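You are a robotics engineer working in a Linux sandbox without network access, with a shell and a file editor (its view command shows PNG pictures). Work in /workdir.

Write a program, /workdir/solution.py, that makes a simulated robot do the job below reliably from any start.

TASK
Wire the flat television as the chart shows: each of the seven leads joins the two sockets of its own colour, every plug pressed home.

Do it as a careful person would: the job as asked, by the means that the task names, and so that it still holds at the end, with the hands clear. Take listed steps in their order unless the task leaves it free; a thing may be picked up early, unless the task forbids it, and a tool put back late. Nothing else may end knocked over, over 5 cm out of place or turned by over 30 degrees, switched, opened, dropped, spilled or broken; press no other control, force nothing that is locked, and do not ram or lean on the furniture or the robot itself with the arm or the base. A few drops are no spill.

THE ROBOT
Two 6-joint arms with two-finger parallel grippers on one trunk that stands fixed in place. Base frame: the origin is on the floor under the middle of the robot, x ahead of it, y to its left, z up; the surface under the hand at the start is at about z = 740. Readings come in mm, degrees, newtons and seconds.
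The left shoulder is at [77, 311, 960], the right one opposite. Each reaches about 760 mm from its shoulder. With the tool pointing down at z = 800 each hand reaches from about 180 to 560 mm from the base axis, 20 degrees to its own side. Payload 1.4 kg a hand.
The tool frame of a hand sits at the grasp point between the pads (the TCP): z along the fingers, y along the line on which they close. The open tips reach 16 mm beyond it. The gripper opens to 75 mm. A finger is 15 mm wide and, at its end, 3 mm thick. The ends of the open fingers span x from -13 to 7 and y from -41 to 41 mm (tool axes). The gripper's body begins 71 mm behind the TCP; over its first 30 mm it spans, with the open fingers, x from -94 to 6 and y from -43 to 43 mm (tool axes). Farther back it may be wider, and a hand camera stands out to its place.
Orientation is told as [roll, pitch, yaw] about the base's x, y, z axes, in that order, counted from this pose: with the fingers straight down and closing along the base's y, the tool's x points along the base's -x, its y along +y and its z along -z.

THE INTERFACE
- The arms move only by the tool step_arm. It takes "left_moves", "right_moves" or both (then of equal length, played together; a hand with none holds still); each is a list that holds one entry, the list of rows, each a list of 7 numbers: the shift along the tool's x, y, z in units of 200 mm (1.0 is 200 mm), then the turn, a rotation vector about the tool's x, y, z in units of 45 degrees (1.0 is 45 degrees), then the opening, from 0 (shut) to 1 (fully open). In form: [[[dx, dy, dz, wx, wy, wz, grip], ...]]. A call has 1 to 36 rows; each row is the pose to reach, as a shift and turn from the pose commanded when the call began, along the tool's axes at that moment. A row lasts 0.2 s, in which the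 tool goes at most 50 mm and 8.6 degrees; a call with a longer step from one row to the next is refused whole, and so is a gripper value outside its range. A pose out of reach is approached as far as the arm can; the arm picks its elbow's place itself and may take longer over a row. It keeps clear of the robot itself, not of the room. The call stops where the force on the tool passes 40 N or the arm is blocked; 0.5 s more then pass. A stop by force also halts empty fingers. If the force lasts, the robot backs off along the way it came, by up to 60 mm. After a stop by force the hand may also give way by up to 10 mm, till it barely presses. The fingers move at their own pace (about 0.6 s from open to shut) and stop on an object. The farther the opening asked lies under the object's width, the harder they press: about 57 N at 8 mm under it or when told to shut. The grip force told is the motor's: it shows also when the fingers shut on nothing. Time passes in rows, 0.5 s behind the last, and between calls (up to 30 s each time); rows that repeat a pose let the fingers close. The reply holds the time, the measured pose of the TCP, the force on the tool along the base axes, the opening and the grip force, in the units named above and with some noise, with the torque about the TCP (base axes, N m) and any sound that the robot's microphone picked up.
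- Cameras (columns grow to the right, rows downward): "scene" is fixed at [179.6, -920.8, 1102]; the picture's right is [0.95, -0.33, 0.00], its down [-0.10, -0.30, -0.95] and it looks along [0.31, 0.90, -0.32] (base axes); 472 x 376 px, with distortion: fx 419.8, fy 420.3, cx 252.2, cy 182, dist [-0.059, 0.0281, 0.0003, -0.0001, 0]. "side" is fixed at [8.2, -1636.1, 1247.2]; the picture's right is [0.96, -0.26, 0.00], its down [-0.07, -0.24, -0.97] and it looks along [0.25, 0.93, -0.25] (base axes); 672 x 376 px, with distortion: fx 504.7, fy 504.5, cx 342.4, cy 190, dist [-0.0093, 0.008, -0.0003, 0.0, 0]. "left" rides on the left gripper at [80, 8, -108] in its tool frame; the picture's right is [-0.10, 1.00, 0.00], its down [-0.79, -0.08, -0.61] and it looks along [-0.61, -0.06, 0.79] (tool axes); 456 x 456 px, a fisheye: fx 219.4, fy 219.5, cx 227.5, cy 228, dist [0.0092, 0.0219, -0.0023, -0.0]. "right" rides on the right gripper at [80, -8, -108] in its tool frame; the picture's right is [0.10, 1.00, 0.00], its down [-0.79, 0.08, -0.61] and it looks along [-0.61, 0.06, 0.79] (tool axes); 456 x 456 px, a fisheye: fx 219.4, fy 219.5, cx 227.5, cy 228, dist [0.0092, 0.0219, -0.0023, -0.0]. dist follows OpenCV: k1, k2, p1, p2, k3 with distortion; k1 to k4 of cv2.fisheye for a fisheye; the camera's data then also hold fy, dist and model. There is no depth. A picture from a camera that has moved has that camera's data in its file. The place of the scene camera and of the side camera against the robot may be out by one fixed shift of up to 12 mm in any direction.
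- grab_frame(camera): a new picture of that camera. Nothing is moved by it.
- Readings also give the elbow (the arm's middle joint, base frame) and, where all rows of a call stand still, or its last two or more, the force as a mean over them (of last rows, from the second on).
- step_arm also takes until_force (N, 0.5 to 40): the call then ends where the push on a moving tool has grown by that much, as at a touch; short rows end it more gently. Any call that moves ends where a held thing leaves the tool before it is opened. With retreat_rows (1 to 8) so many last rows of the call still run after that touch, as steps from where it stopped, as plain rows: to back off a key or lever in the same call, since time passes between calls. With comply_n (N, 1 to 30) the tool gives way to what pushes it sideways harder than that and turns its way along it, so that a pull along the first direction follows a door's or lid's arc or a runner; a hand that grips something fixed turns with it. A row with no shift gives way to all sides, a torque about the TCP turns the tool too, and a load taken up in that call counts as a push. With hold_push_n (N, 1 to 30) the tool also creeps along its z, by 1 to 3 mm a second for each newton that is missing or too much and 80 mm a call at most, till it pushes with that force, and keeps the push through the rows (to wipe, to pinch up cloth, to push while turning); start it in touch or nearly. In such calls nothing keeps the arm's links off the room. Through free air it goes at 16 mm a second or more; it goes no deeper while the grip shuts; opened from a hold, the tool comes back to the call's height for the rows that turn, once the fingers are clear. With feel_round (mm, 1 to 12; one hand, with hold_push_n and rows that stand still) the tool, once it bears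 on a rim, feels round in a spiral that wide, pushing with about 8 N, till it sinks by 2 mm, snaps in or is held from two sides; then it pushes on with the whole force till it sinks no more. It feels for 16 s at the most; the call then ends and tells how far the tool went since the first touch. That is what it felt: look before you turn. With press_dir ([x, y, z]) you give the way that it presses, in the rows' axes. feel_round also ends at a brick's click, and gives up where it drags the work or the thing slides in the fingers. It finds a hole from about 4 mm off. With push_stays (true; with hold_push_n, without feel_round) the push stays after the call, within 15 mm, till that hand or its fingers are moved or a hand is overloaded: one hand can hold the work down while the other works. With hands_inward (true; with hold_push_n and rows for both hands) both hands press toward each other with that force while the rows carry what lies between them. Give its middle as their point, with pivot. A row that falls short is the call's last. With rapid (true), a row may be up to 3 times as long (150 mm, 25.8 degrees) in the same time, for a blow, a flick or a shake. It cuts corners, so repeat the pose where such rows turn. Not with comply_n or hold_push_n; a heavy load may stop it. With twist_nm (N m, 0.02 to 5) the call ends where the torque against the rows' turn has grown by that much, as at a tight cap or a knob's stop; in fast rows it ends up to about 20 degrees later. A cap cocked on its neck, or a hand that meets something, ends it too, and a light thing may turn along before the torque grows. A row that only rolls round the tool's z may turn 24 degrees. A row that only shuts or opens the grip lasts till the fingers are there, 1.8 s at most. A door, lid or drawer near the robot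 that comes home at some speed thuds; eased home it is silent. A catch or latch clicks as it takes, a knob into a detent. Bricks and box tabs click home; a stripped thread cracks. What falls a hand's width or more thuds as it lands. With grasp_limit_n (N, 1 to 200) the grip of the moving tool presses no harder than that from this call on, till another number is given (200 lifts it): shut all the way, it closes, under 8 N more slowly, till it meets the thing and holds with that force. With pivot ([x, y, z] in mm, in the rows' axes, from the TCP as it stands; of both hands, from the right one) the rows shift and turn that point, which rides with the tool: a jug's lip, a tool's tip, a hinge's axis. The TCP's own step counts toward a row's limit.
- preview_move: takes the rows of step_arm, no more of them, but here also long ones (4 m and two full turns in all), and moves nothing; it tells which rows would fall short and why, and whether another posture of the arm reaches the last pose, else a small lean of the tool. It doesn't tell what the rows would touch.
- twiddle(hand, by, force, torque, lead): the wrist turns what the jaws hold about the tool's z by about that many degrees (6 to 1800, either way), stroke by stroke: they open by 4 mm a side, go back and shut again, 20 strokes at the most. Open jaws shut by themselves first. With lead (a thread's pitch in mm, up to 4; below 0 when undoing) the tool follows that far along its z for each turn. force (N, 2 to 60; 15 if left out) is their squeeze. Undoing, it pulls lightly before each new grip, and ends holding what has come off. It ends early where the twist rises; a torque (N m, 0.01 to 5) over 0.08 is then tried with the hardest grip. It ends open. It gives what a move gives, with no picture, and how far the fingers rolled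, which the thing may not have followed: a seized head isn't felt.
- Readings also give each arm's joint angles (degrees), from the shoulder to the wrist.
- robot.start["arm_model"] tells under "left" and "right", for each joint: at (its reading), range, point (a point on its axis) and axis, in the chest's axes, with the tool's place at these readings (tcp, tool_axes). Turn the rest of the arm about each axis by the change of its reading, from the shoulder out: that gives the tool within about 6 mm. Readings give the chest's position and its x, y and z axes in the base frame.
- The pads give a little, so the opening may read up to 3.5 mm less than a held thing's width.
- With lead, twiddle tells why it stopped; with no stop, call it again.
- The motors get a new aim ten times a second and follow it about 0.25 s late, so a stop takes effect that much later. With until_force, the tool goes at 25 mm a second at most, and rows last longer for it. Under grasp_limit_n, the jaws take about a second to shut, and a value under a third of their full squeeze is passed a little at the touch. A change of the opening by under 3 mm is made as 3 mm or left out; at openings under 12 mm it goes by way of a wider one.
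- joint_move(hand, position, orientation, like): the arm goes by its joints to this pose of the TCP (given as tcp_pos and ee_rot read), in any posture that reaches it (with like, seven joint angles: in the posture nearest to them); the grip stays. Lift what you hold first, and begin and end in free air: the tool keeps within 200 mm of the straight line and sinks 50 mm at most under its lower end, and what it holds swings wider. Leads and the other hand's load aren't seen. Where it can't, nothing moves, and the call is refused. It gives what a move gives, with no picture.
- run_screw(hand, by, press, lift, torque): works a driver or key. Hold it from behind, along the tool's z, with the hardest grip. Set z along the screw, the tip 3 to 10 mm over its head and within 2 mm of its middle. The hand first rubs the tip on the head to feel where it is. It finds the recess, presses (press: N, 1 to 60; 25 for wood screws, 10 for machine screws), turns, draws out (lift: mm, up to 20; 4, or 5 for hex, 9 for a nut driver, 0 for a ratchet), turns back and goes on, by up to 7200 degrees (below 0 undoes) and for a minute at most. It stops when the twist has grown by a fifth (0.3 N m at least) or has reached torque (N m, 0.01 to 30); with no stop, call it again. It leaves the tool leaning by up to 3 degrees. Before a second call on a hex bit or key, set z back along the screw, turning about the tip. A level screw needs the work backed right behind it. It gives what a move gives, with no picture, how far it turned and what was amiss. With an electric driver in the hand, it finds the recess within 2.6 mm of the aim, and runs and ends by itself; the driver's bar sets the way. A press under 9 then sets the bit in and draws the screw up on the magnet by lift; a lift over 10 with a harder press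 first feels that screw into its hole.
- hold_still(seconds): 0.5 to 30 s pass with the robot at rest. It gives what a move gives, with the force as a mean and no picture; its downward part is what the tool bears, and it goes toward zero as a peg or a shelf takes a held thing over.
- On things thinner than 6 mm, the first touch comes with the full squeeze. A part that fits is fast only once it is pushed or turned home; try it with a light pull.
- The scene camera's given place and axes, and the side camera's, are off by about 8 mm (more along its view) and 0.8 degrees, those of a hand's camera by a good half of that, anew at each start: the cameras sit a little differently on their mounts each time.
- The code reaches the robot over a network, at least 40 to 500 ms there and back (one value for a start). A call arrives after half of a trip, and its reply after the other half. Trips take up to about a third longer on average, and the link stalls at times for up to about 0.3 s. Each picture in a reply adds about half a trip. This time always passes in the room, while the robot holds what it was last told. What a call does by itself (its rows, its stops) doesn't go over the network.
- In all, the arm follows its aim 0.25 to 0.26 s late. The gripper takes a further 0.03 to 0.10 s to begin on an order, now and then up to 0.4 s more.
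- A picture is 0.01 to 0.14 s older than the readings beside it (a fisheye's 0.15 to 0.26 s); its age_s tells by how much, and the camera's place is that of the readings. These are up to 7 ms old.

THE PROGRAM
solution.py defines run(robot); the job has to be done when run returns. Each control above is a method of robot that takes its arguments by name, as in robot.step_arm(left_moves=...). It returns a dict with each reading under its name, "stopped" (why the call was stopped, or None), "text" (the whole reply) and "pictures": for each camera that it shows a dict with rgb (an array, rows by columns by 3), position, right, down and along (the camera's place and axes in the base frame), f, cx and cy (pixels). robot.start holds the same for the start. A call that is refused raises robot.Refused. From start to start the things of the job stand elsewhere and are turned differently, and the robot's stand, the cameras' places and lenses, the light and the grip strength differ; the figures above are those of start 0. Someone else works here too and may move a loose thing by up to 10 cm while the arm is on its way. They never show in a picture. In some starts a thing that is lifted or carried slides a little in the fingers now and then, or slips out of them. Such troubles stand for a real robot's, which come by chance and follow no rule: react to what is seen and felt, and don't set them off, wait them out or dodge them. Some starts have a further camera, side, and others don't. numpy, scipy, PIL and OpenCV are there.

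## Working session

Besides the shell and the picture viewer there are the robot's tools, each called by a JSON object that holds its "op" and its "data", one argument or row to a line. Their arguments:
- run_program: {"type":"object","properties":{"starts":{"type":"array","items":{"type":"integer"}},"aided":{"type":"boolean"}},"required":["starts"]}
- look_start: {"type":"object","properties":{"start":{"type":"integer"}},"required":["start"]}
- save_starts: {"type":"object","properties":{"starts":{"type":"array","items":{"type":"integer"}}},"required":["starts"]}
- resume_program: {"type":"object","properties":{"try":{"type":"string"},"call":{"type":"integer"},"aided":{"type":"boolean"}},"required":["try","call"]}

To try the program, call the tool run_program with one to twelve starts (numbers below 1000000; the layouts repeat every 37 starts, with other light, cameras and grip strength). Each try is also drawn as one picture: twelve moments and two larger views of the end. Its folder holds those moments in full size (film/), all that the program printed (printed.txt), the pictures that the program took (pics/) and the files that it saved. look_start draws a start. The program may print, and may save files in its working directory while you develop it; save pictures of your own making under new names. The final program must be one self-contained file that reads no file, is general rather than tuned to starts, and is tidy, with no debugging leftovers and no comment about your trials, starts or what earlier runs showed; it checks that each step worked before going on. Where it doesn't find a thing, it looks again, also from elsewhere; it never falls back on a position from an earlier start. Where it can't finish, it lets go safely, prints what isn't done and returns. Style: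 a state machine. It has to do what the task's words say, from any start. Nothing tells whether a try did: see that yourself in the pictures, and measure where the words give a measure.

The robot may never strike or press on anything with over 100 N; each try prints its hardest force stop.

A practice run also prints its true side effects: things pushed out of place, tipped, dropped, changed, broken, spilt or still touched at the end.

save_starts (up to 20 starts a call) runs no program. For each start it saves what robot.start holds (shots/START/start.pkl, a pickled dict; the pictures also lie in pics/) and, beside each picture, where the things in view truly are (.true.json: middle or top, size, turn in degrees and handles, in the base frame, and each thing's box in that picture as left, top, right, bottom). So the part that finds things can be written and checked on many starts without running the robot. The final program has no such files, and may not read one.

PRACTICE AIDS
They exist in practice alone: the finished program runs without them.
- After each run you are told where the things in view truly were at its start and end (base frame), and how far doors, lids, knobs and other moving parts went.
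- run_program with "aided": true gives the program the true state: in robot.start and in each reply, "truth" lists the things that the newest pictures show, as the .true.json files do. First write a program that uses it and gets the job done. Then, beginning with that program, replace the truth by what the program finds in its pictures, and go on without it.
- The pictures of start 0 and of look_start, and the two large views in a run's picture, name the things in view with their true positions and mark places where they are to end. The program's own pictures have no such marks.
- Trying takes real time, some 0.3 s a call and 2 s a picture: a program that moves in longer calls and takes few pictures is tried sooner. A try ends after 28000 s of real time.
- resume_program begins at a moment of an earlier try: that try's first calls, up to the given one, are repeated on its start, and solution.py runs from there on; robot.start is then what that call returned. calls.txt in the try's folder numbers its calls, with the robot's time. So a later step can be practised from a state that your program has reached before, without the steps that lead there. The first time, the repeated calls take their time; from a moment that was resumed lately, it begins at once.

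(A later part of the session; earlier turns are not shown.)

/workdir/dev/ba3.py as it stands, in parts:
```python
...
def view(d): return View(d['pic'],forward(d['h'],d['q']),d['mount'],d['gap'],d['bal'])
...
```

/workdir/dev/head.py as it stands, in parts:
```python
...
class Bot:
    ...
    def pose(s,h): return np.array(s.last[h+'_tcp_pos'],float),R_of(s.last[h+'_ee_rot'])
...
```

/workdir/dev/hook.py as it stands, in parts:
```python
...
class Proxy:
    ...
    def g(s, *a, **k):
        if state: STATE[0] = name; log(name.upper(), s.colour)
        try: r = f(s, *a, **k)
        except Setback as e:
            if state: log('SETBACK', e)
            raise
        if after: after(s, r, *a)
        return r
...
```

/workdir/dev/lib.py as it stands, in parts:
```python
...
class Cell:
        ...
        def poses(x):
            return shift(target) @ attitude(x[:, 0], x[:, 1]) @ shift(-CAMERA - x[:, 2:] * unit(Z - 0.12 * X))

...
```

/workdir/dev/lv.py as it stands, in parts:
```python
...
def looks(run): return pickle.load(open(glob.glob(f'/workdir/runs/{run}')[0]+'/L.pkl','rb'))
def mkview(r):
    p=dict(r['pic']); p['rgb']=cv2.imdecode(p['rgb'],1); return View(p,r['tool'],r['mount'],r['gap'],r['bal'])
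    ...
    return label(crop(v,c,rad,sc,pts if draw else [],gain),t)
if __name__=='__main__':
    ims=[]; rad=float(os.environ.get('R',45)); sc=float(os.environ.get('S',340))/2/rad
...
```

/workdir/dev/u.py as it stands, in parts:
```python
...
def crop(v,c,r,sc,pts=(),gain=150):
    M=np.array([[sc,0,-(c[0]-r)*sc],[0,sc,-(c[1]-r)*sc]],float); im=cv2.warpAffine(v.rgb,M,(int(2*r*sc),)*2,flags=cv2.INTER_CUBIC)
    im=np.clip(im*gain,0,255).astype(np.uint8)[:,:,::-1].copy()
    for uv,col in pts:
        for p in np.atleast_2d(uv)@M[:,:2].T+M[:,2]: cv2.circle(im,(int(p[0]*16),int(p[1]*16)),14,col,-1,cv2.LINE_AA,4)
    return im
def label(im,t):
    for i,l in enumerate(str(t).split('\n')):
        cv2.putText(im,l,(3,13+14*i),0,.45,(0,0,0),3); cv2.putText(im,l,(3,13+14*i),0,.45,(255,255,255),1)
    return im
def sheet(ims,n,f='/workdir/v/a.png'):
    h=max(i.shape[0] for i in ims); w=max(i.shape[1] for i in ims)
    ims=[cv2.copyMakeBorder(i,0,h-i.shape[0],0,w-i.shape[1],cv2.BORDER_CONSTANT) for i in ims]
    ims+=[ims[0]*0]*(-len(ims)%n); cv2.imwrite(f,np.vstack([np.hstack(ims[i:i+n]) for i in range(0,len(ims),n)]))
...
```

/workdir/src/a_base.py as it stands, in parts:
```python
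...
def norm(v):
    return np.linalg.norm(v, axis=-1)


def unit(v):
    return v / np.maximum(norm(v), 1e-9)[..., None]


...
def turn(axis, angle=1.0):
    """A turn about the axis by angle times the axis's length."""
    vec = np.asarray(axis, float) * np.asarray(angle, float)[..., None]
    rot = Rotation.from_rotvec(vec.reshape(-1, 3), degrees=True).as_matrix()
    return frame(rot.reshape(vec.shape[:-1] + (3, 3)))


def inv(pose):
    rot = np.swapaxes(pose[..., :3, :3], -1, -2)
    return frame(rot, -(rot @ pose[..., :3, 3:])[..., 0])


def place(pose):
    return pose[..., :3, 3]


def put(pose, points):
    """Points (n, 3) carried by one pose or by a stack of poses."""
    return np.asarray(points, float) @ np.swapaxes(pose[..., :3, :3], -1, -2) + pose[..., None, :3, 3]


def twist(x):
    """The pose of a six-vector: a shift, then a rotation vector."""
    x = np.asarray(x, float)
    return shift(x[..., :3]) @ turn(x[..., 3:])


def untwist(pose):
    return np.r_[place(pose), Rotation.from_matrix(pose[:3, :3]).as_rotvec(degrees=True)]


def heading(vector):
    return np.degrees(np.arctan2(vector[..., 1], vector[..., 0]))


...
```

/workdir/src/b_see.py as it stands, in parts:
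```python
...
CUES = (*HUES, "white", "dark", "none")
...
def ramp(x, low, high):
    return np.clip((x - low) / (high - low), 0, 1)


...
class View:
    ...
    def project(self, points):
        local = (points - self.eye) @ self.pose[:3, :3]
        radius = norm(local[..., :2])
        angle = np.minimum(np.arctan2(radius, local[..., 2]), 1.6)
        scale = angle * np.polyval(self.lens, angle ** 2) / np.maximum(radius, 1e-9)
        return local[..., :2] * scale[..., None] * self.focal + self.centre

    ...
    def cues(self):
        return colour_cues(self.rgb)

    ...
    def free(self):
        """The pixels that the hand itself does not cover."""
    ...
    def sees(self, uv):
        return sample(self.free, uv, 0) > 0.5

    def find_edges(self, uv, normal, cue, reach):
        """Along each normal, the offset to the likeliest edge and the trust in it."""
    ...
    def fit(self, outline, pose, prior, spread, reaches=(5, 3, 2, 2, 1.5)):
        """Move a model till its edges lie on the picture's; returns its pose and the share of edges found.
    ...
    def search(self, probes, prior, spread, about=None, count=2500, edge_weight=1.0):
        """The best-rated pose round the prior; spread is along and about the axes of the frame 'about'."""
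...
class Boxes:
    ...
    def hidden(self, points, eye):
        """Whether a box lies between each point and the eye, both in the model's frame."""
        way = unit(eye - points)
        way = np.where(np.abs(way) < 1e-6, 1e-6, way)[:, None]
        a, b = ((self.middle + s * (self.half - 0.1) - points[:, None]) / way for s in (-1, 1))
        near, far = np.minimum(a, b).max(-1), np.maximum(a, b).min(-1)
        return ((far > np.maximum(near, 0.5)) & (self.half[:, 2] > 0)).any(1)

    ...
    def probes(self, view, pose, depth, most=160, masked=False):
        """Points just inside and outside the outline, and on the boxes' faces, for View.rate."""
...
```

View /workdir/v/a.png

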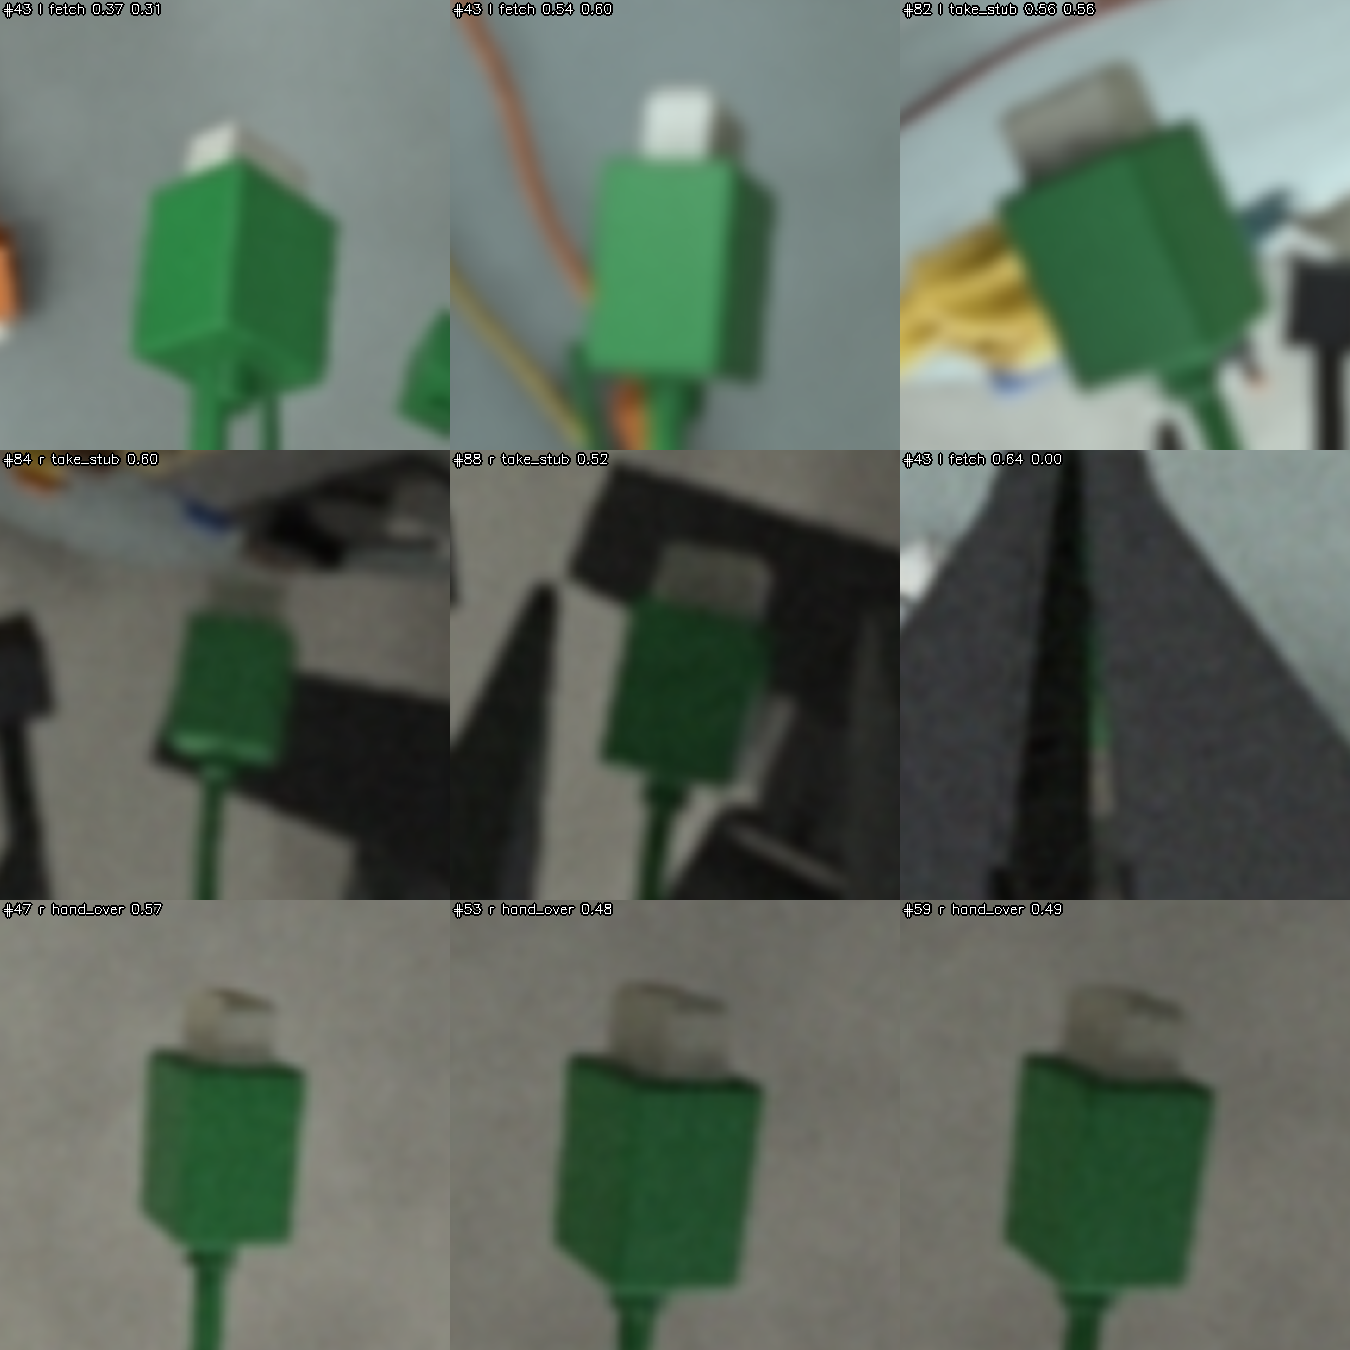

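```bash
cd /workdir; R=40 S=450 N=3 python dev/lv.py 020_6:57-78; cp v/a.png v/b.png; RAW=1 R=40 S=450 N=3 python dev/lv.py 020_6:57-78; python - <<'E'
import cv2,numpy as np
a=cv2.imread('/workdir/v/a.png'); b=cv2.imread('/workdir/v/b.png')
a=(255*(a/255.)**.6).astype(np.uint8); b=(255*(b/255.)**.6).astype(np.uint8)
cv2.imwrite('/workdir/v/a.png',np.vstack([a[:900],b[:450]]))
E
```

```text
(no output)
```

View /workdir/v/a.png

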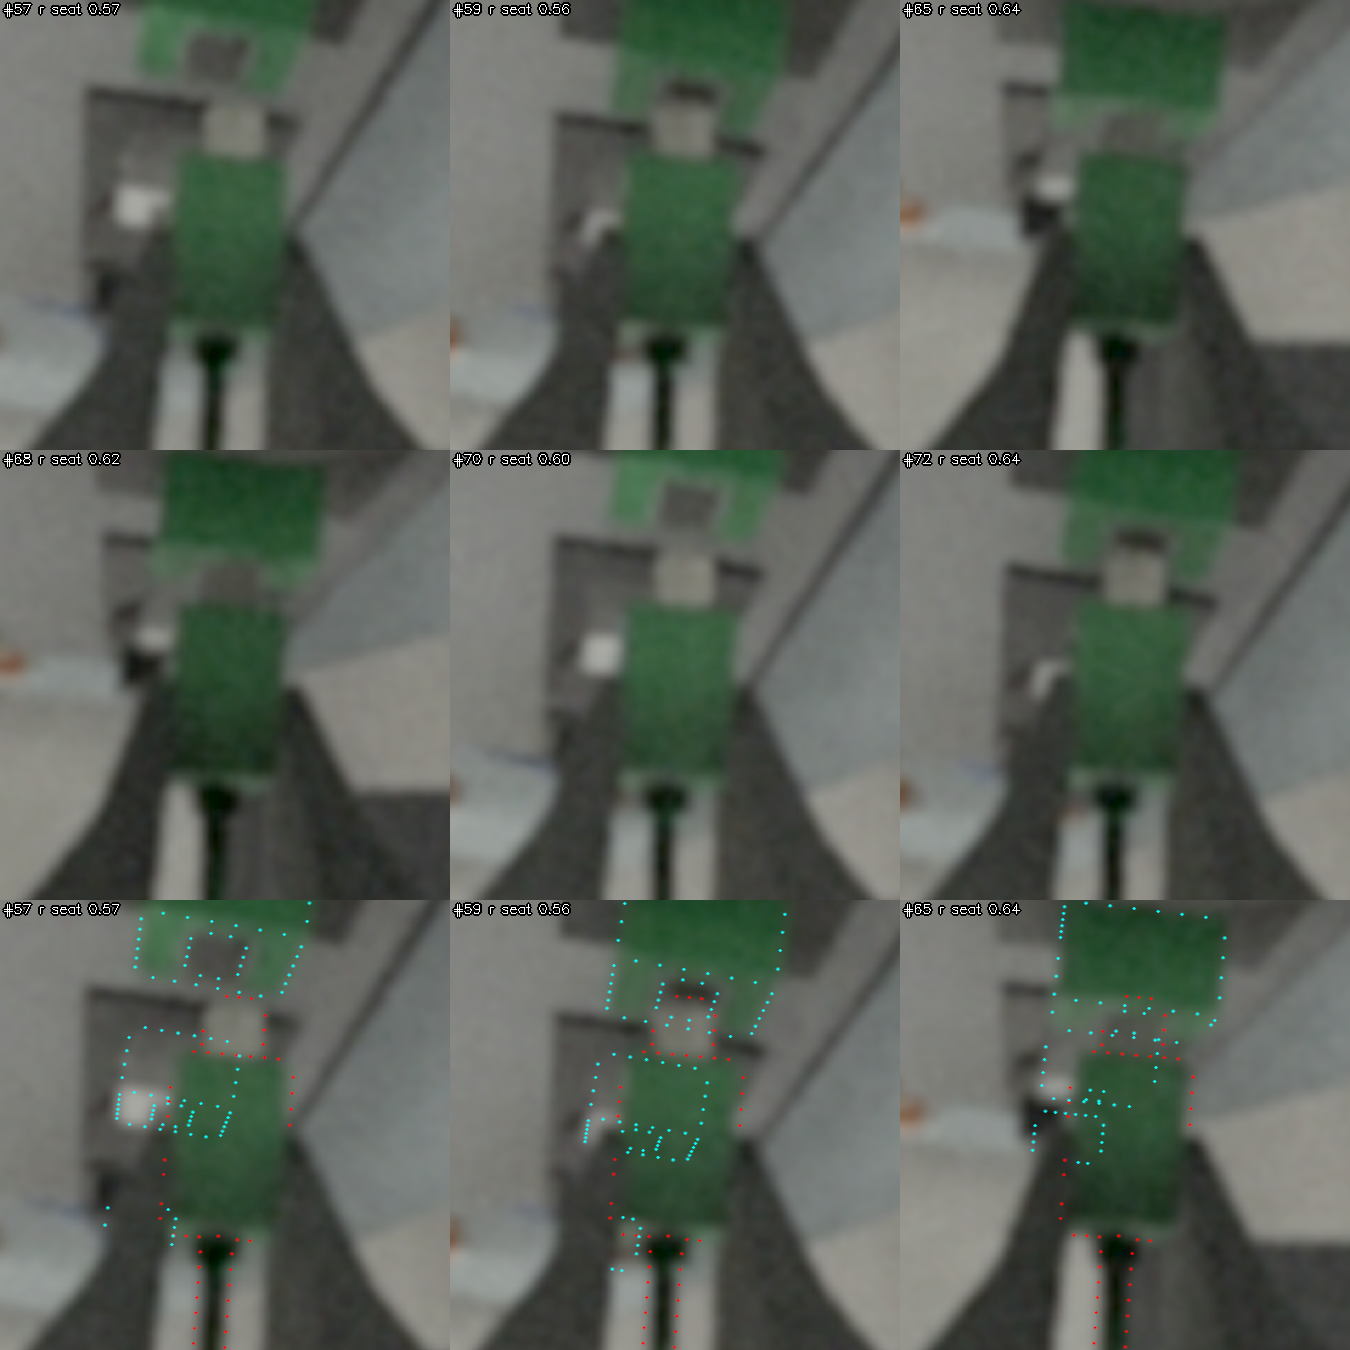

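```bash
cd /workdir; cat > dev/pm.py <<'E'
from lv import *
class Plug(Boxes):
    def __init__(s,colour,D):
        w,d,L,tw,td,tl,rb,lb,rc=D
        super().__init__([((0,0,10-L/2),(w,d,L),colour),((0,0,10+tl/2),(tw,td,tl),'none')],1.8)
        s.rod=np.array([(10-L-lb*.35,rb),(10-L-lb*.7,rb),*((z,rc) for z in np.arange(10-L-lb-2,-26,-1.8))])
    def outline(s,view,pose,masked=True):
        eye=put(inv(pose),[view.eye])[0]; out=np.outer(np.tile([1,-1],len(s.rod)),unit(np.cross(Z,eye)))
        z,r=s.rod.repeat(2,0).T; P=z[:,None]*Z+r[:,None]*out
        keep=~s.hidden(P,eye)&(view.sees(view.project(put(pose,P-out)))|(not masked))
        rod=P,np.tile(Z,(len(P),1)),out,np.full(len(P),s.cue[0])
        return tuple(np.concatenate([a,b[keep]]) for a,b in zip(super().outline(view,pose,masked),rod))
D0=np.array([13,16,20,6.2,12.4,7,2.4,3,1.4])
def score(v,m,pose):
    P,T,O,cue=m.outline(v,pose)
    if len(P)<8: return 0
    uv=v.project(put(pose,P)); t=unit(v.project(put(pose,P+.1*T))-uv); n=t[:,::-1]*[1,-1]; n*=np.sign(((v.project(put(pose,P+.1*O))-uv)*n).sum(1))[:,None]
    off,tr=v.find_edges(uv,n,cue,1.5); return np.mean(np.minimum(tr/.3,1)*np.exp(-.5*(off/.5)**2))
def best(v,m,pose,rolls=range(0,180,15)):
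    R=[]
    for r in rolls:
        p=pose@turn(Z,r); p,_=v.search(m.probes(v,p,1.2),p,np.array([1.5,1.5,1.5,4,4,3.]),count=300) if 0 else (p,0)
        p,f=v.fit(m.outline,p,p,[10,10,10,8,8,8],(4,3,3,2,2,1.5)); R.append((score(v,m,p),f,r,p))
    return sorted(R,key=lambda r:-r[0])
if __name__=='__main__':
    ims=[]; S=[]
    for run,ns in (('020_start17',(43,47,49,51,53)),('020_start6',(43,47,49,51,82,84,86,88,90)),('020_start2',(47,49,51,53,55,59))):
        for r in looks(run):
            if r['n'] in ns:
                v=mkview(r); f=[f for f in r['fits'] if f[0]=='plug'][0]; m=Plug(f[1],D0); t=time.time(); R=best(v,m,f[4])
                p=R[0][3]; print(run,r['n'],[(round(a,2),round(b,2),round(float(heading((inv(f[4])@q)[:3,0])))) for a,b,c,q in R[:4]],place(inv(v.tool)@p),round(time.time()-t,2))
                ims.append(label(crop(v,v.project(put(p,[(0,0,0)]))[0],34,4,[(v.project(put(p,m.outline(v,p)[0])),(0,0,255))],200),f"{r['n']} {R[0][0]:.2f}")); S.append((run,r['n'],p))
    sheet(ims,5); pickle.dump(S,open('/workdir/dev/S.pkl','wb'))
E
python dev/pm.py
```

```text
020_start17 43 [(np.float64(0.3), 0.35, 47), (np.float64(0.27), 0.31, 153), (np.float64(0.27), 0.3, 136), (np.float64(0.26), 0.32, 165)] [59.56  2.11 19.78] 0.13
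020_start17 47 [(np.float64(0.71), 0.81, 24), (np.float64(0.68), 0.8, 21), (np.float64(0.62), 0.72, 72), (np.float64(0.59), 0.66, 74)] [15.95 -3.5  87.69] 0.13
020_start17 49 [(np.float64(0.72), 0.85, 16), (np.float64(0.7), 0.84, 15), (np.float64(0.66), 0.72, 158), (np.float64(0.66), 0.74, 151)] [-5.35  2.35 59.84] 0.13
020_start17 51 [(np.float64(0.84), 0.96, 14), (np.float64(0.84), 0.97, 13), (np.float64(0.72), 0.83, 166), (np.float64(0.67), 0.74, 2)] [-7.57  4.27 38.7 ] 0.13
020_start17 53 [(np.float64(0.71), 0.8, -2), (np.float64(0.69), 0.82, 177), (np.float64(0.65), 0.73, 13), (np.float64(0.5), 0.65, 23)] [ 1.05  1.69 17.48] 0.12
020_start6 43 [(np.float64(0.55), 0.62, 164), (np.float64(0.54), 0.65, 93), (np.float64(0.52), 0.66, 98), (np.float64(0.48), 0.55, 20)] [46.98  4.5  25.13] 0.13
020_start6 47 [(np.float64(0.67), 0.8, 28), (np.float64(0.67), 0.8, 81), (np.float64(0.65), 0.81, 15), (np.float64(0.62), 0.68, 53)] [ 7.26  7.55 84.77] 0.15
020_start6 49 [(np.float64(0.76), 0.85, 16), (np.float64(0.75), 0.89, 18), (np.float64(0.74), 0.86, 20), (np.float64(0.66), 0.76, 70)] [-3.85  0.7  45.43] 0.14
020_start6 51 [(np.float64(0.79), 0.89, 18), (np.float64(0.79), 0.89, 18), (np.float64(0.78), 0.88, 16), (np.float64(0.68), 0.77, 90)] [-2.37  0.3  23.74] 0.14
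020_start6 82 [(np.float64(0.63), 0.77, 79), (np.float64(0.63), 0.74, -1), (np.float64(0.6), 0.73, 0), (np.float64(0.6), 0.68, 127)] [46.03 -8.9  19.98] 0.13
020_start6 84 [(np.float64(0.8), 0.91, 80), (np.float64(0.76), 0.91, 102), (np.float64(0.65), 0.82, 75), (np.float64(0.58), 0.72, 93)] [-13.64   9.65  92.82] 0.14
020_start6 86 [(np.float64(0.66), 0.81, 76), (np.float64(0.65), 0.73, 83), (np.float64(0.64), 0.76, 104), (np.float64(0.63), 0.72, 158)] [-18.15   0.94  55.59] 0.13
020_start6 88 [(np.float64(0.69), 0.79, 100), (np.float64(0.68), 0.82, 6), (np.float64(0.67), 0.77, 86), (np.float64(0.65), 0.78, 164)] [-19.01  -0.39  32.76] 0.13
020_start6 90 [(np.float64(0.72), 0.86, 85), (np.float64(0.72), 0.77, 102), (np.float64(0.7), 0.8, 81), (np.float64(0.59), 0.65, 161)] [-13.71   0.77  28.8 ] 0.13
020_start2 47 [(np.float64(0.74), 0.86, 33), (np.float64(0.72), 0.84, 32), (np.float64(0.72), 0.82, 34), (np.float64(0.68), 0.71, 111)] [ 57.9  -12.54  62.12] 0.13
020_start2 49 [(np.float64(0.72), 0.81, 25), (np.float64(0.71), 0.79, 23), (np.float64(0.69), 0.75, 150), (np.float64(0.68), 0.82, 21)] [60.7  -1.88 56.52] 0.13
020_start2 51 [(np.float64(0.7), 0.83, 28), (np.float64(0.7), 0.82, 27), (np.float64(0.66), 0.79, 105), (np.float64(0.66), 0.75, 30)] [59.28 -5.48 36.35] 0.13
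020_start2 53 [(np.float64(0.71), 0.85, 24), (np.float64(0.69), 0.8, 25), (np.float64(0.61), 0.71, 159), (np.float64(0.61), 0.71, 91)] [55.87 -4.24 36.27] 0.13
020_start2 55 [(np.float64(0.71), 0.83, 25), (np.float64(0.71), 0.82, 24), (np.float64(0.69), 0.82, 26), (np.float64(0.6), 0.68, 160)] [54.37 -6.03 37.25] 0.13
020_start2 59 [(np.float64(0.7), 0.8, 24), (np.float64(0.7), 0.82, 23), (np.float64(0.62), 0.69, 90), (np.float64(0.61), 0.7, 157)] [56.21 -3.57 38.48] 0.14
```

View /workdir/v/a.png

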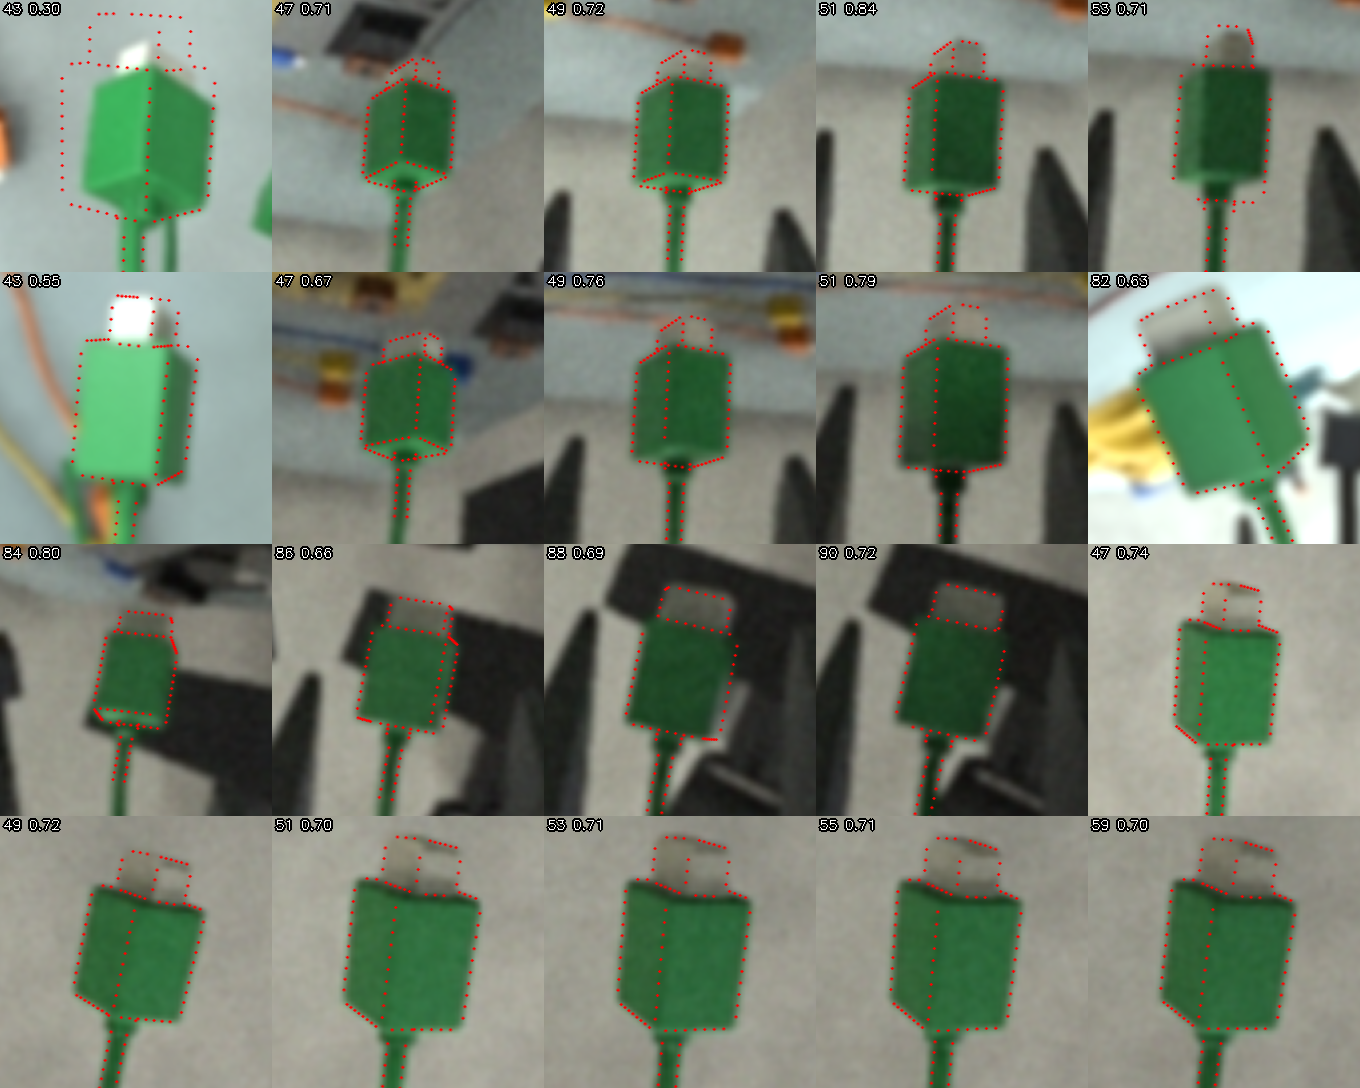

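```bash
cd /workdir; cat > dev/pp.py <<'E'
from lv import *
D0=np.array([13,16,20,6.2,12.4,7,2.4,3,1.4,1.15])
SQ=np.array([(1,1),(1,-1),(-1,-1),(-1,1)])
def faces(eye,D):
    w,d,L,tw,td,tl,rb,lb,rc=D[:9]; quads=[]
    for mid,half in ((np.array([0,0,10+tl/2]),np.array([tw,td,tl])/2),(np.array([0,0,10-L/2]),np.array([w,d,L])/2)):
        for a in range(3):
            s=np.sign(eye[a]-mid[a]+1e-9); c=np.roll(np.c_[np.full(4,s),SQ*[1,s]],a,1); quads.append(mid+half*c)
    ac=unit(np.cross(Z,eye))
    for r,z0,z1 in ((rb,10-L,10-L-lb),(rc,10-L-lb,-26)):
        quads.append(np.array([z0*Z+r*ac,z1*Z+r*ac,z1*Z-r*ac,z0*Z-r*ac]))
    return np.array(quads)
def cover(corners,pix):
    e=np.roll(corners,-1,-2)-corners; n=(unit(e)[...,::-1]*[-1,1]).astype(np.float32)
    d=n@pix.T-(n*corners).sum(-1)[...,None].astype(np.float32); s=np.clip(d,-.5,.5)
    return np.maximum(s[...,0,:]+s[...,2,:],0)*np.maximum(s[...,1,:]+s[...,3,:],0)
def blur(im,s): return cv2.GaussianBlur(im,(0,0),s)
class Patch:
    def __init__(s,view,colour,pose,margin=9,gamma=1):
        uv=view.project(put(pose,[(x,y,z) for x in(-9,9) for y in(-9,9) for z in(-21,18)]))
        lo=np.clip(uv.min(0)-margin,0,430).astype(int); hi=np.clip(uv.max(0)+margin,lo+20,456).astype(int)
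        box=np.s_[lo[1]:hi[1],lo[0]:hi[0]]; s.view=view; s.lo=lo
        s.rgb=view.rgb[box]**gamma; s.cue=view.cues[box][...,CUES.index(colour)]; s.free=cv2.erode(view.free[box],np.ones((3,3))).ravel(); s.shape=s.cue.shape
        s.pix=np.indices(s.shape)[::-1].reshape(2,-1).T.astype(np.float32); s.white=colour=='white'
    def layers(s,poses,D):
        eye=put(inv(poses[0]),[s.view.eye])[0]; q=faces(eye,D)
        c=cover(s.view.project(put(poses,q.reshape(-1,3))).reshape(len(poses),8,4,2)-s.lo,s.pix)
        rest=1
        for _,part in sorted(zip((eye[2]-10,0,-10-eye[2]),(np.s_[0:3],np.s_[3:6],np.s_[6:8])),key=lambda t:-t[0]):
            c[:,part]*=rest; rest=rest-c[:,part].sum(1,keepdims=True)
        return c
    def soft(s,flat,sig): return blur(np.ascontiguousarray(flat.reshape(*s.shape,-1),np.float32),sig).reshape(len(flat),-1)
    def step(s,pose,prior,spread,D=D0,sig=None,extra=None):
        sig=sig or D[9]; h=np.array([.2,.2,.2,1,1,1]); L=s.layers(pose@twist(np.vstack([np.zeros(6),np.diag(h)])),D)
        A=s.soft(L[0].T,sig); a=A.sum(1,keepdims=True); I=s.rgb.reshape(-1,3)
        if sig>1.3: I=s.soft(I,np.sqrt(sig**2-1.15**2))
        w=ramp(a,.06,.0); wI=np.c_[w*I,w]; m=s.soft(wI,1.6)+.01*s.soft(wI,4)+1e-4*wI.mean(0); B=m[:,:3]/m[:,3:]
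        R=I-(1-a)*B; W=s.free.copy(); core=(A[:,3:6].sum(1)**4*W+1e-6); base=core@I/core.sum(); scale=.03+.05*norm(base)
        for _ in range(3):
            C=base+np.linalg.solve(A.T*W@A+.3*np.eye(8),A.T*W@(R-a*base)); r=R-A@C; W=s.free/(1+np.square(norm(r)/scale))
        dL=(L[1:]-L[0])/h[:,None,None]
        if extra is not None: dL=np.concatenate([dL,[(s.layers(pose[None],D+.15*e)[0]-L[0])/.15 for e in extra]])
        n=len(dL); J=s.soft(np.concatenate([np.einsum('kfp,fc->pkc',dL,C),dL.sum(1).T[...,None]],-1).reshape(len(I),-1),sig).reshape(-1,n,4)
        J=(J[...,:3]-J[...,3:]*B[:,None]).transpose(1,0,2).reshape(n,-1); W3=np.repeat(W,3)/scale**2*.5
        H=J*W3@J.T; g=J*W3@r.ravel()
        away=untwist(inv(prior)@pose); K=1/np.square(spread)
        body=A[:,3:].sum(1); cue=s.cue.ravel()
        cost=s.free@np.log1p(np.square(norm(r)/scale))*.5+ s.free@(body*(1-2*cue))*(0 if s.white else .3)+.5*(away**2)@K
        s.dbg=(I,I-r,H,g,W)
        return pose@twist(np.linalg.solve(H[:6,:6]+np.diag(K),g[:6]-K*away)),cost
def solve(v,col,pose,spread,rolls=range(0,180,20),D=D0):
    P=Patch(v,col,pose); R=[]
    for r in rolls:
        pr=pose@turn(Z,r); p=pr
        for sig in (2.5,2.5,1.8,1.8,None,None): p,c=P.step(p,pr,spread,D,sig)
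        R.append((c,p,pr))
    R=sorted(R,key=lambda r:r[0])
    for i in range(min(3,len(R))):
        c,p,pr=R[i]
        for _ in range(5): p,c=P.step(p,pr,spread,D)
        R[i]=c,p,pr
    R=sorted(R,key=lambda r:r[0]); P.step(R[0][1],R[0][2],spread,D); return R,P
def panel(P,t):
    I,M=P.dbg[:2]; f=lambda x: cv2.resize(np.clip(x.reshape(*P.shape,3)[:,:,::-1],0,255).astype(np.uint8),None,fx=2.6,fy=2.6,interpolation=cv2.INTER_CUBIC)
    return label(np.hstack([f(I*200),f(128+(I-M)*500)]),t)
if __name__=='__main__':
    ims=[]; S=[]
    for run,ns in (('020_start17',(43,47,49,51,53)),('020_start6',(43,47,49,51,82,84,86,88,90,92,94)),('020_start2',(47,49,53,55))):
        for r in looks(run):
            if r['n'] in ns:
                v=mkview(r); f=[f for f in r['fits'] if f[0]=='plug'][0]; t=time.time(); R,P=solve(v,f[1],f[4],np.array([12,12,8,8,8,15.]))
                p=R[0][1]; print(run,r['n'],[(round(float(c)),round(float(heading((inv(f[4])@q)[:3,0])))) for c,q,_ in R[:5]],place(inv(v.tool)@p),round(time.time()-t,2))
                ims.append(panel(P,r['n'])); S.append((run,r['n'],p))
    sheet(ims,4); pickle.dump(S,open('/workdir/dev/S.pkl','wb'))
E
python dev/pp.py
```

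```text
020_start17 43 [(485, 141), (870, 65), (1025, 3), (1195, 18), (1248, 95)] [54.34  3.19 43.71] 0.69
020_start17 47 [(412, 20), (418, 20), (418, 20), (570, 101), (578, 96)] [17.21 -3.62 84.06] 0.4
020_start17 49 [(608, 5), (640, 4), (654, 3), (731, 156), (747, 87)] [ 1.82  1.46 44.35] 0.45
020_start17 51 [(747, 4), (787, 4), (837, 3), (947, 168), (1143, 83)] [ 1.05  2.94 21.7 ] 0.47
020_start17 53 [(739, 16), (794, 15), (865, 6), (925, -179), (1159, 102)] [-1.18  1.19 21.74] 0.45
020_start6 43 [(259, 164), (470, -4), (559, 66), (784, 67), (831, 13)] [45.57  4.25 26.21] 0.49
020_start6 47 [(507, 17), (508, 16), (560, 50), (573, 128), (577, 128)] [ 8.47  7.23 81.23] 0.38
020_start6 49 [(401, 16), (416, 15), (557, 94), (607, 89), (629, 73)] [-3.07  0.49 43.8 ] 0.4
020_start6 51 [(742, 16), (758, 15), (1000, 94), (1045, 7), (1087, 159)] [-0.76 -0.   20.51] 0.44
020_start6 82 [(2359, 93), (2400, 174), (2433, -4), (2460, 98), (2507, 139)] [46.86 -8.45 17.31] 0.79
020_start6 84 [(504, 96), (504, 95), (516, 15), (521, 88), (525, 166)] [-7.73  7.29 75.18] 0.3
020_start6 86 [(531, 85), (603, 18), (615, -8), (641, 18), (647, 102)] [-15.31   0.33  49.8 ] 0.34
020_start6 88 [(959, 164), (970, 84), (984, 8), (995, 5), (999, 11)] [-15.42  -0.91  27.61] 0.41
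020_start6 90 [(935, 97), (945, 97), (949, 164), (951, 89), (955, 95)] [-12.25   0.26  26.86] 0.4
020_start6 92 [(916, 165), (929, 87), (945, 14), (948, 12), (959, 95)] [-15.17  -1.02  28.36] 0.37
020_start6 94 [(980, 87), (994, 164), (1007, 95), (1016, 94), (1020, 15)] [-11.62  -0.14  24.59] 0.4
020_start2 47 [(348, 30), (350, 29), (426, 0), (453, 106), (456, 105)] [ 57.94 -12.25  56.46] 0.43
020_start2 49 [(329, 21), (393, 146), (413, 149), (439, 97), (439, 151)] [61.21 -1.95 52.96] 0.52
020_start2 53 [(422, 20), (526, 158), (528, 97), (578, 159), (607, 79)] [56.88 -4.28 30.92] 0.61
020_start2 55 [(420, 18), (421, 18), (483, 98), (495, 98), (498, 160)] [55.89 -6.07 29.82] 0.55
```

View /workdir/v/a.png

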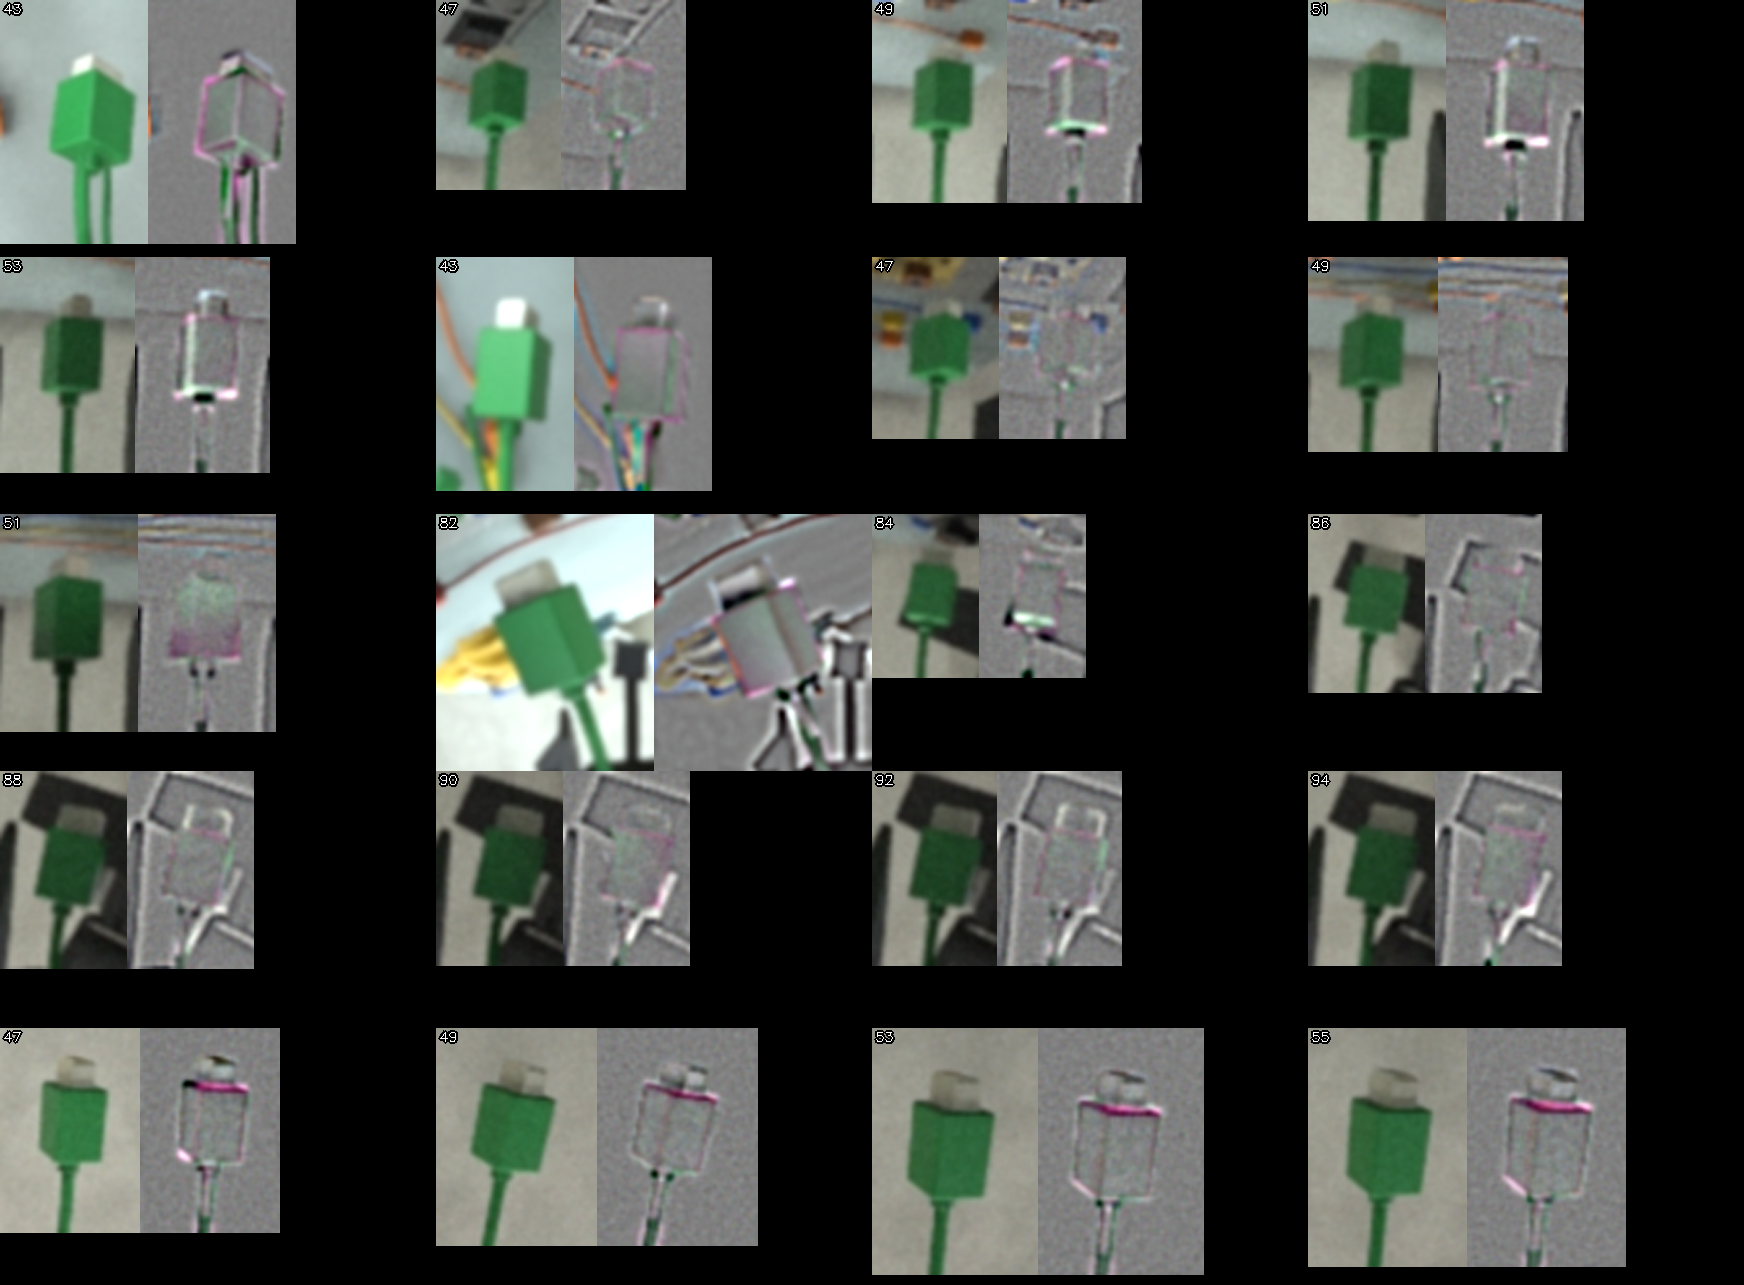

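```bash
cd /workdir; python - <<'E'
s=open('dev/pp.py').read()
a=s.index("    def step("); b=s.index("def panel")
s=s[:a]+'''    def step(s,pose,prior,spread,D=D0,wide=0,extra=None):
        sig=np.hypot(D[9],wide); h=np.array([.2,.2,.2,1,1,1]); L=s.layers(pose@twist(np.vstack([np.zeros(6),np.diag(h)])),D)
        A=s.soft(L[0].T,sig); a=A.sum(1,keepdims=True); I=s.rgb.reshape(-1,3)**G
        if wide: I=s.soft(I,wide)
        w=ramp(a,.06,.0); wI=np.c_[w*I,w]; m=s.soft(wI,1.6)+.01*s.soft(wI,4)+1e-4*wI.mean(0); B=m[:,:3]/m[:,3:]
        R=I-(1-a)*B; W=s.free.copy(); core=(A[:,3:6].sum(1)**4*W*(.05+s.cue.ravel())+1e-6); base=core@I/core.sum(); scale=(.04+.05*norm(base**(1/G)))*(1+wide)
        tint=np.array([np.full(3,base.max())]*3+[base]*5); shown=np.maximum(I,0)**(1/G)
        for _ in range(2):
            N=A.T*W@A; C=tint+np.linalg.solve(N+.3*np.eye(8),A.T*W@(R-A@tint)); C=tint*np.maximum((C*tint).sum(1)/np.square(tint).sum(1),.05)[:,None]
            C=np.maximum(C+np.linalg.solve(N+LAM*np.eye(8),A.T*W@(R-A@C)),0)
            M=np.maximum(A@C+(1-a)*B,1e-3); r=shown-M**(1/G); W=s.free/(1+np.square(norm(r)/scale))
        dL=(L[1:]-L[0])/h[:,None,None]
        if extra is not None: dL=np.concatenate([dL,[(s.layers(pose[None],D+.15*e)[0]-L[0])/.15 for e in extra]])
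        n=len(dL); J=s.soft(np.concatenate([(C.T.astype(np.float32)@dL).transpose(2,0,1),dL.sum(1).T[...,None]],-1).reshape(len(I),-1),sig).reshape(-1,n,4)
        J=((J[...,:3]-J[...,3:]*B[:,None])*(M**(1/G-1)/G)[:,None]).transpose(1,0,2).reshape(n,-1); W3=np.repeat(W,3)/scale**2*.5
        H=J*W3@J.T; g=J*W3@r.ravel()
        away=untwist(inv(prior)@pose); K=1/np.square(spread)
        body=A[:,3:].sum(1); cue=s.cue.ravel()
        cost=s.free@np.log1p(np.square(norm(r)/scale))*.5+ s.free@(body*(1-2*cue))*(0 if s.white else .0)+.5*(away**2)@K
        s.dbg=(shown,shown-r,H,g,W)
        return pose@twist(np.linalg.solve(H[:6,:6]+np.diag(K),1.4*g[:6]-K*away)),cost
G=float(os.environ.get('G',2)); LAM=float(os.environ.get('LAM',100))
def solve(v,col,pose,spread,rolls=range(0,180,20),D=D0):
    P=Patch(v,col,pose); R=[]
    for r in rolls:
        pr=pose@turn(Z,r); p=pr
        for wide in (2.5,2.5,1.5,1.5,.7,0,0): p,c=P.step(p,pr,spread,D,wide)
        R.append((c,p,pr))
    R=sorted(R,key=lambda r:r[0])
    for i in range(min(3,len(R))):
        c,p,pr=R[i]
        for _ in range(5): p,c=P.step(p,pr,spread,D)
        R[i]=c,p,pr
    R=sorted(R,key=lambda r:r[0]); P.step(R[0][1],R[0][2],spread,D); return R,P
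'''+s[b:]
s=s.replace("sheet(ims,4)","sheet(ims,5)").replace("fx=2.6,fy=2.6","fx=2.2,fy=2.2")
open('dev/pp.py','w').write(s)
E
python dev/pp.py
```

```text
020_start17 43 [(525, 142), (741, 34), (776, 30), (952, 22), (1042, 114)] [54.69  3.43 41.69] 0.75
020_start17 47 [(487, 22), (487, 22), (629, 100), (643, 99), (684, 148)] [18.07 -3.6  80.67] 0.38
020_start17 49 [(639, 9), (654, 9), (714, 92), (755, 5), (759, 90)] [ 1.24  1.61 46.51] 0.44
020_start17 51 [(794, 6), (905, 85), (908, -91), (986, 86), (995, 86)] [ 1.49  3.08 22.76] 0.43
020_start17 53 [(770, 17), (777, 17), (882, 99), (936, 98), (941, 98)] [-0.75  1.37 23.4 ] 0.37
020_start6 43 [(453, 163), (454, -17), (698, 63), (836, 65), (874, 165)] [45.74  4.29 25.66] 0.45
020_start6 47 [(568, -156), (593, 19), (593, 19), (653, 49), (653, 50)] [ 8.01  7.34 82.44] 0.36
020_start6 49 [(636, 11), (638, 11), (650, 95), (712, 156), (712, 156)] [ 2.48 -0.36 33.67] 0.38
020_start6 51 [(883, -163), (1036, 10), (1040, 10), (1180, 160), (1185, 84)] [ 0.37 -0.08 18.9 ] 0.42
020_start6 82 [(2469, 90), (2477, 91), (2525, 168), (2531, -13), (2555, 73)] [47.34 -8.22 15.53] 0.83
020_start6 84 [(528, -8), (530, 173), (533, 8), (537, 11), (570, 90)] [ 1.66  5.74 55.73] 0.26
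020_start6 86 [(794, 9), (798, 9), (904, 16), (912, 23), (948, 127)] [-10.45  -2.39  41.79] 0.3
020_start6 88 [(984, -18), (986, 163), (990, 83), (994, 10), (995, 83)] [-16.62  -1.12  28.74] 0.36
020_start6 90 [(918, 86), (919, 86), (921, 86), (925, 99), (942, -18)] [-11.38   0.27  25.05] 0.35
020_start6 92 [(912, 83), (912, 83), (927, -16), (928, -16), (940, 13)] [-12.52  -1.11  24.04] 0.32
020_start6 94 [(991, 85), (991, 85), (992, 85), (1014, 98), (1018, -17)] [-11.2   -0.31  23.71] 0.34
020_start2 47 [(528, -148), (568, 26), (570, -1), (571, 26), (582, 106)] [ 57.21 -12.19  57.15] 0.36
020_start2 49 [(594, 16), (596, 152), (596, 153), (611, 98), (613, 153)] [62.27 -2.18 43.61] 0.43
020_start2 53 [(689, 18), (712, 17), (719, 159), (720, 159), (722, 159)] [57.49 -4.35 25.01] 0.48
020_start2 55 [(684, 16), (692, 98), (693, 97), (695, 16), (703, 16)] [56.55 -6.07 24.21] 0.47
```

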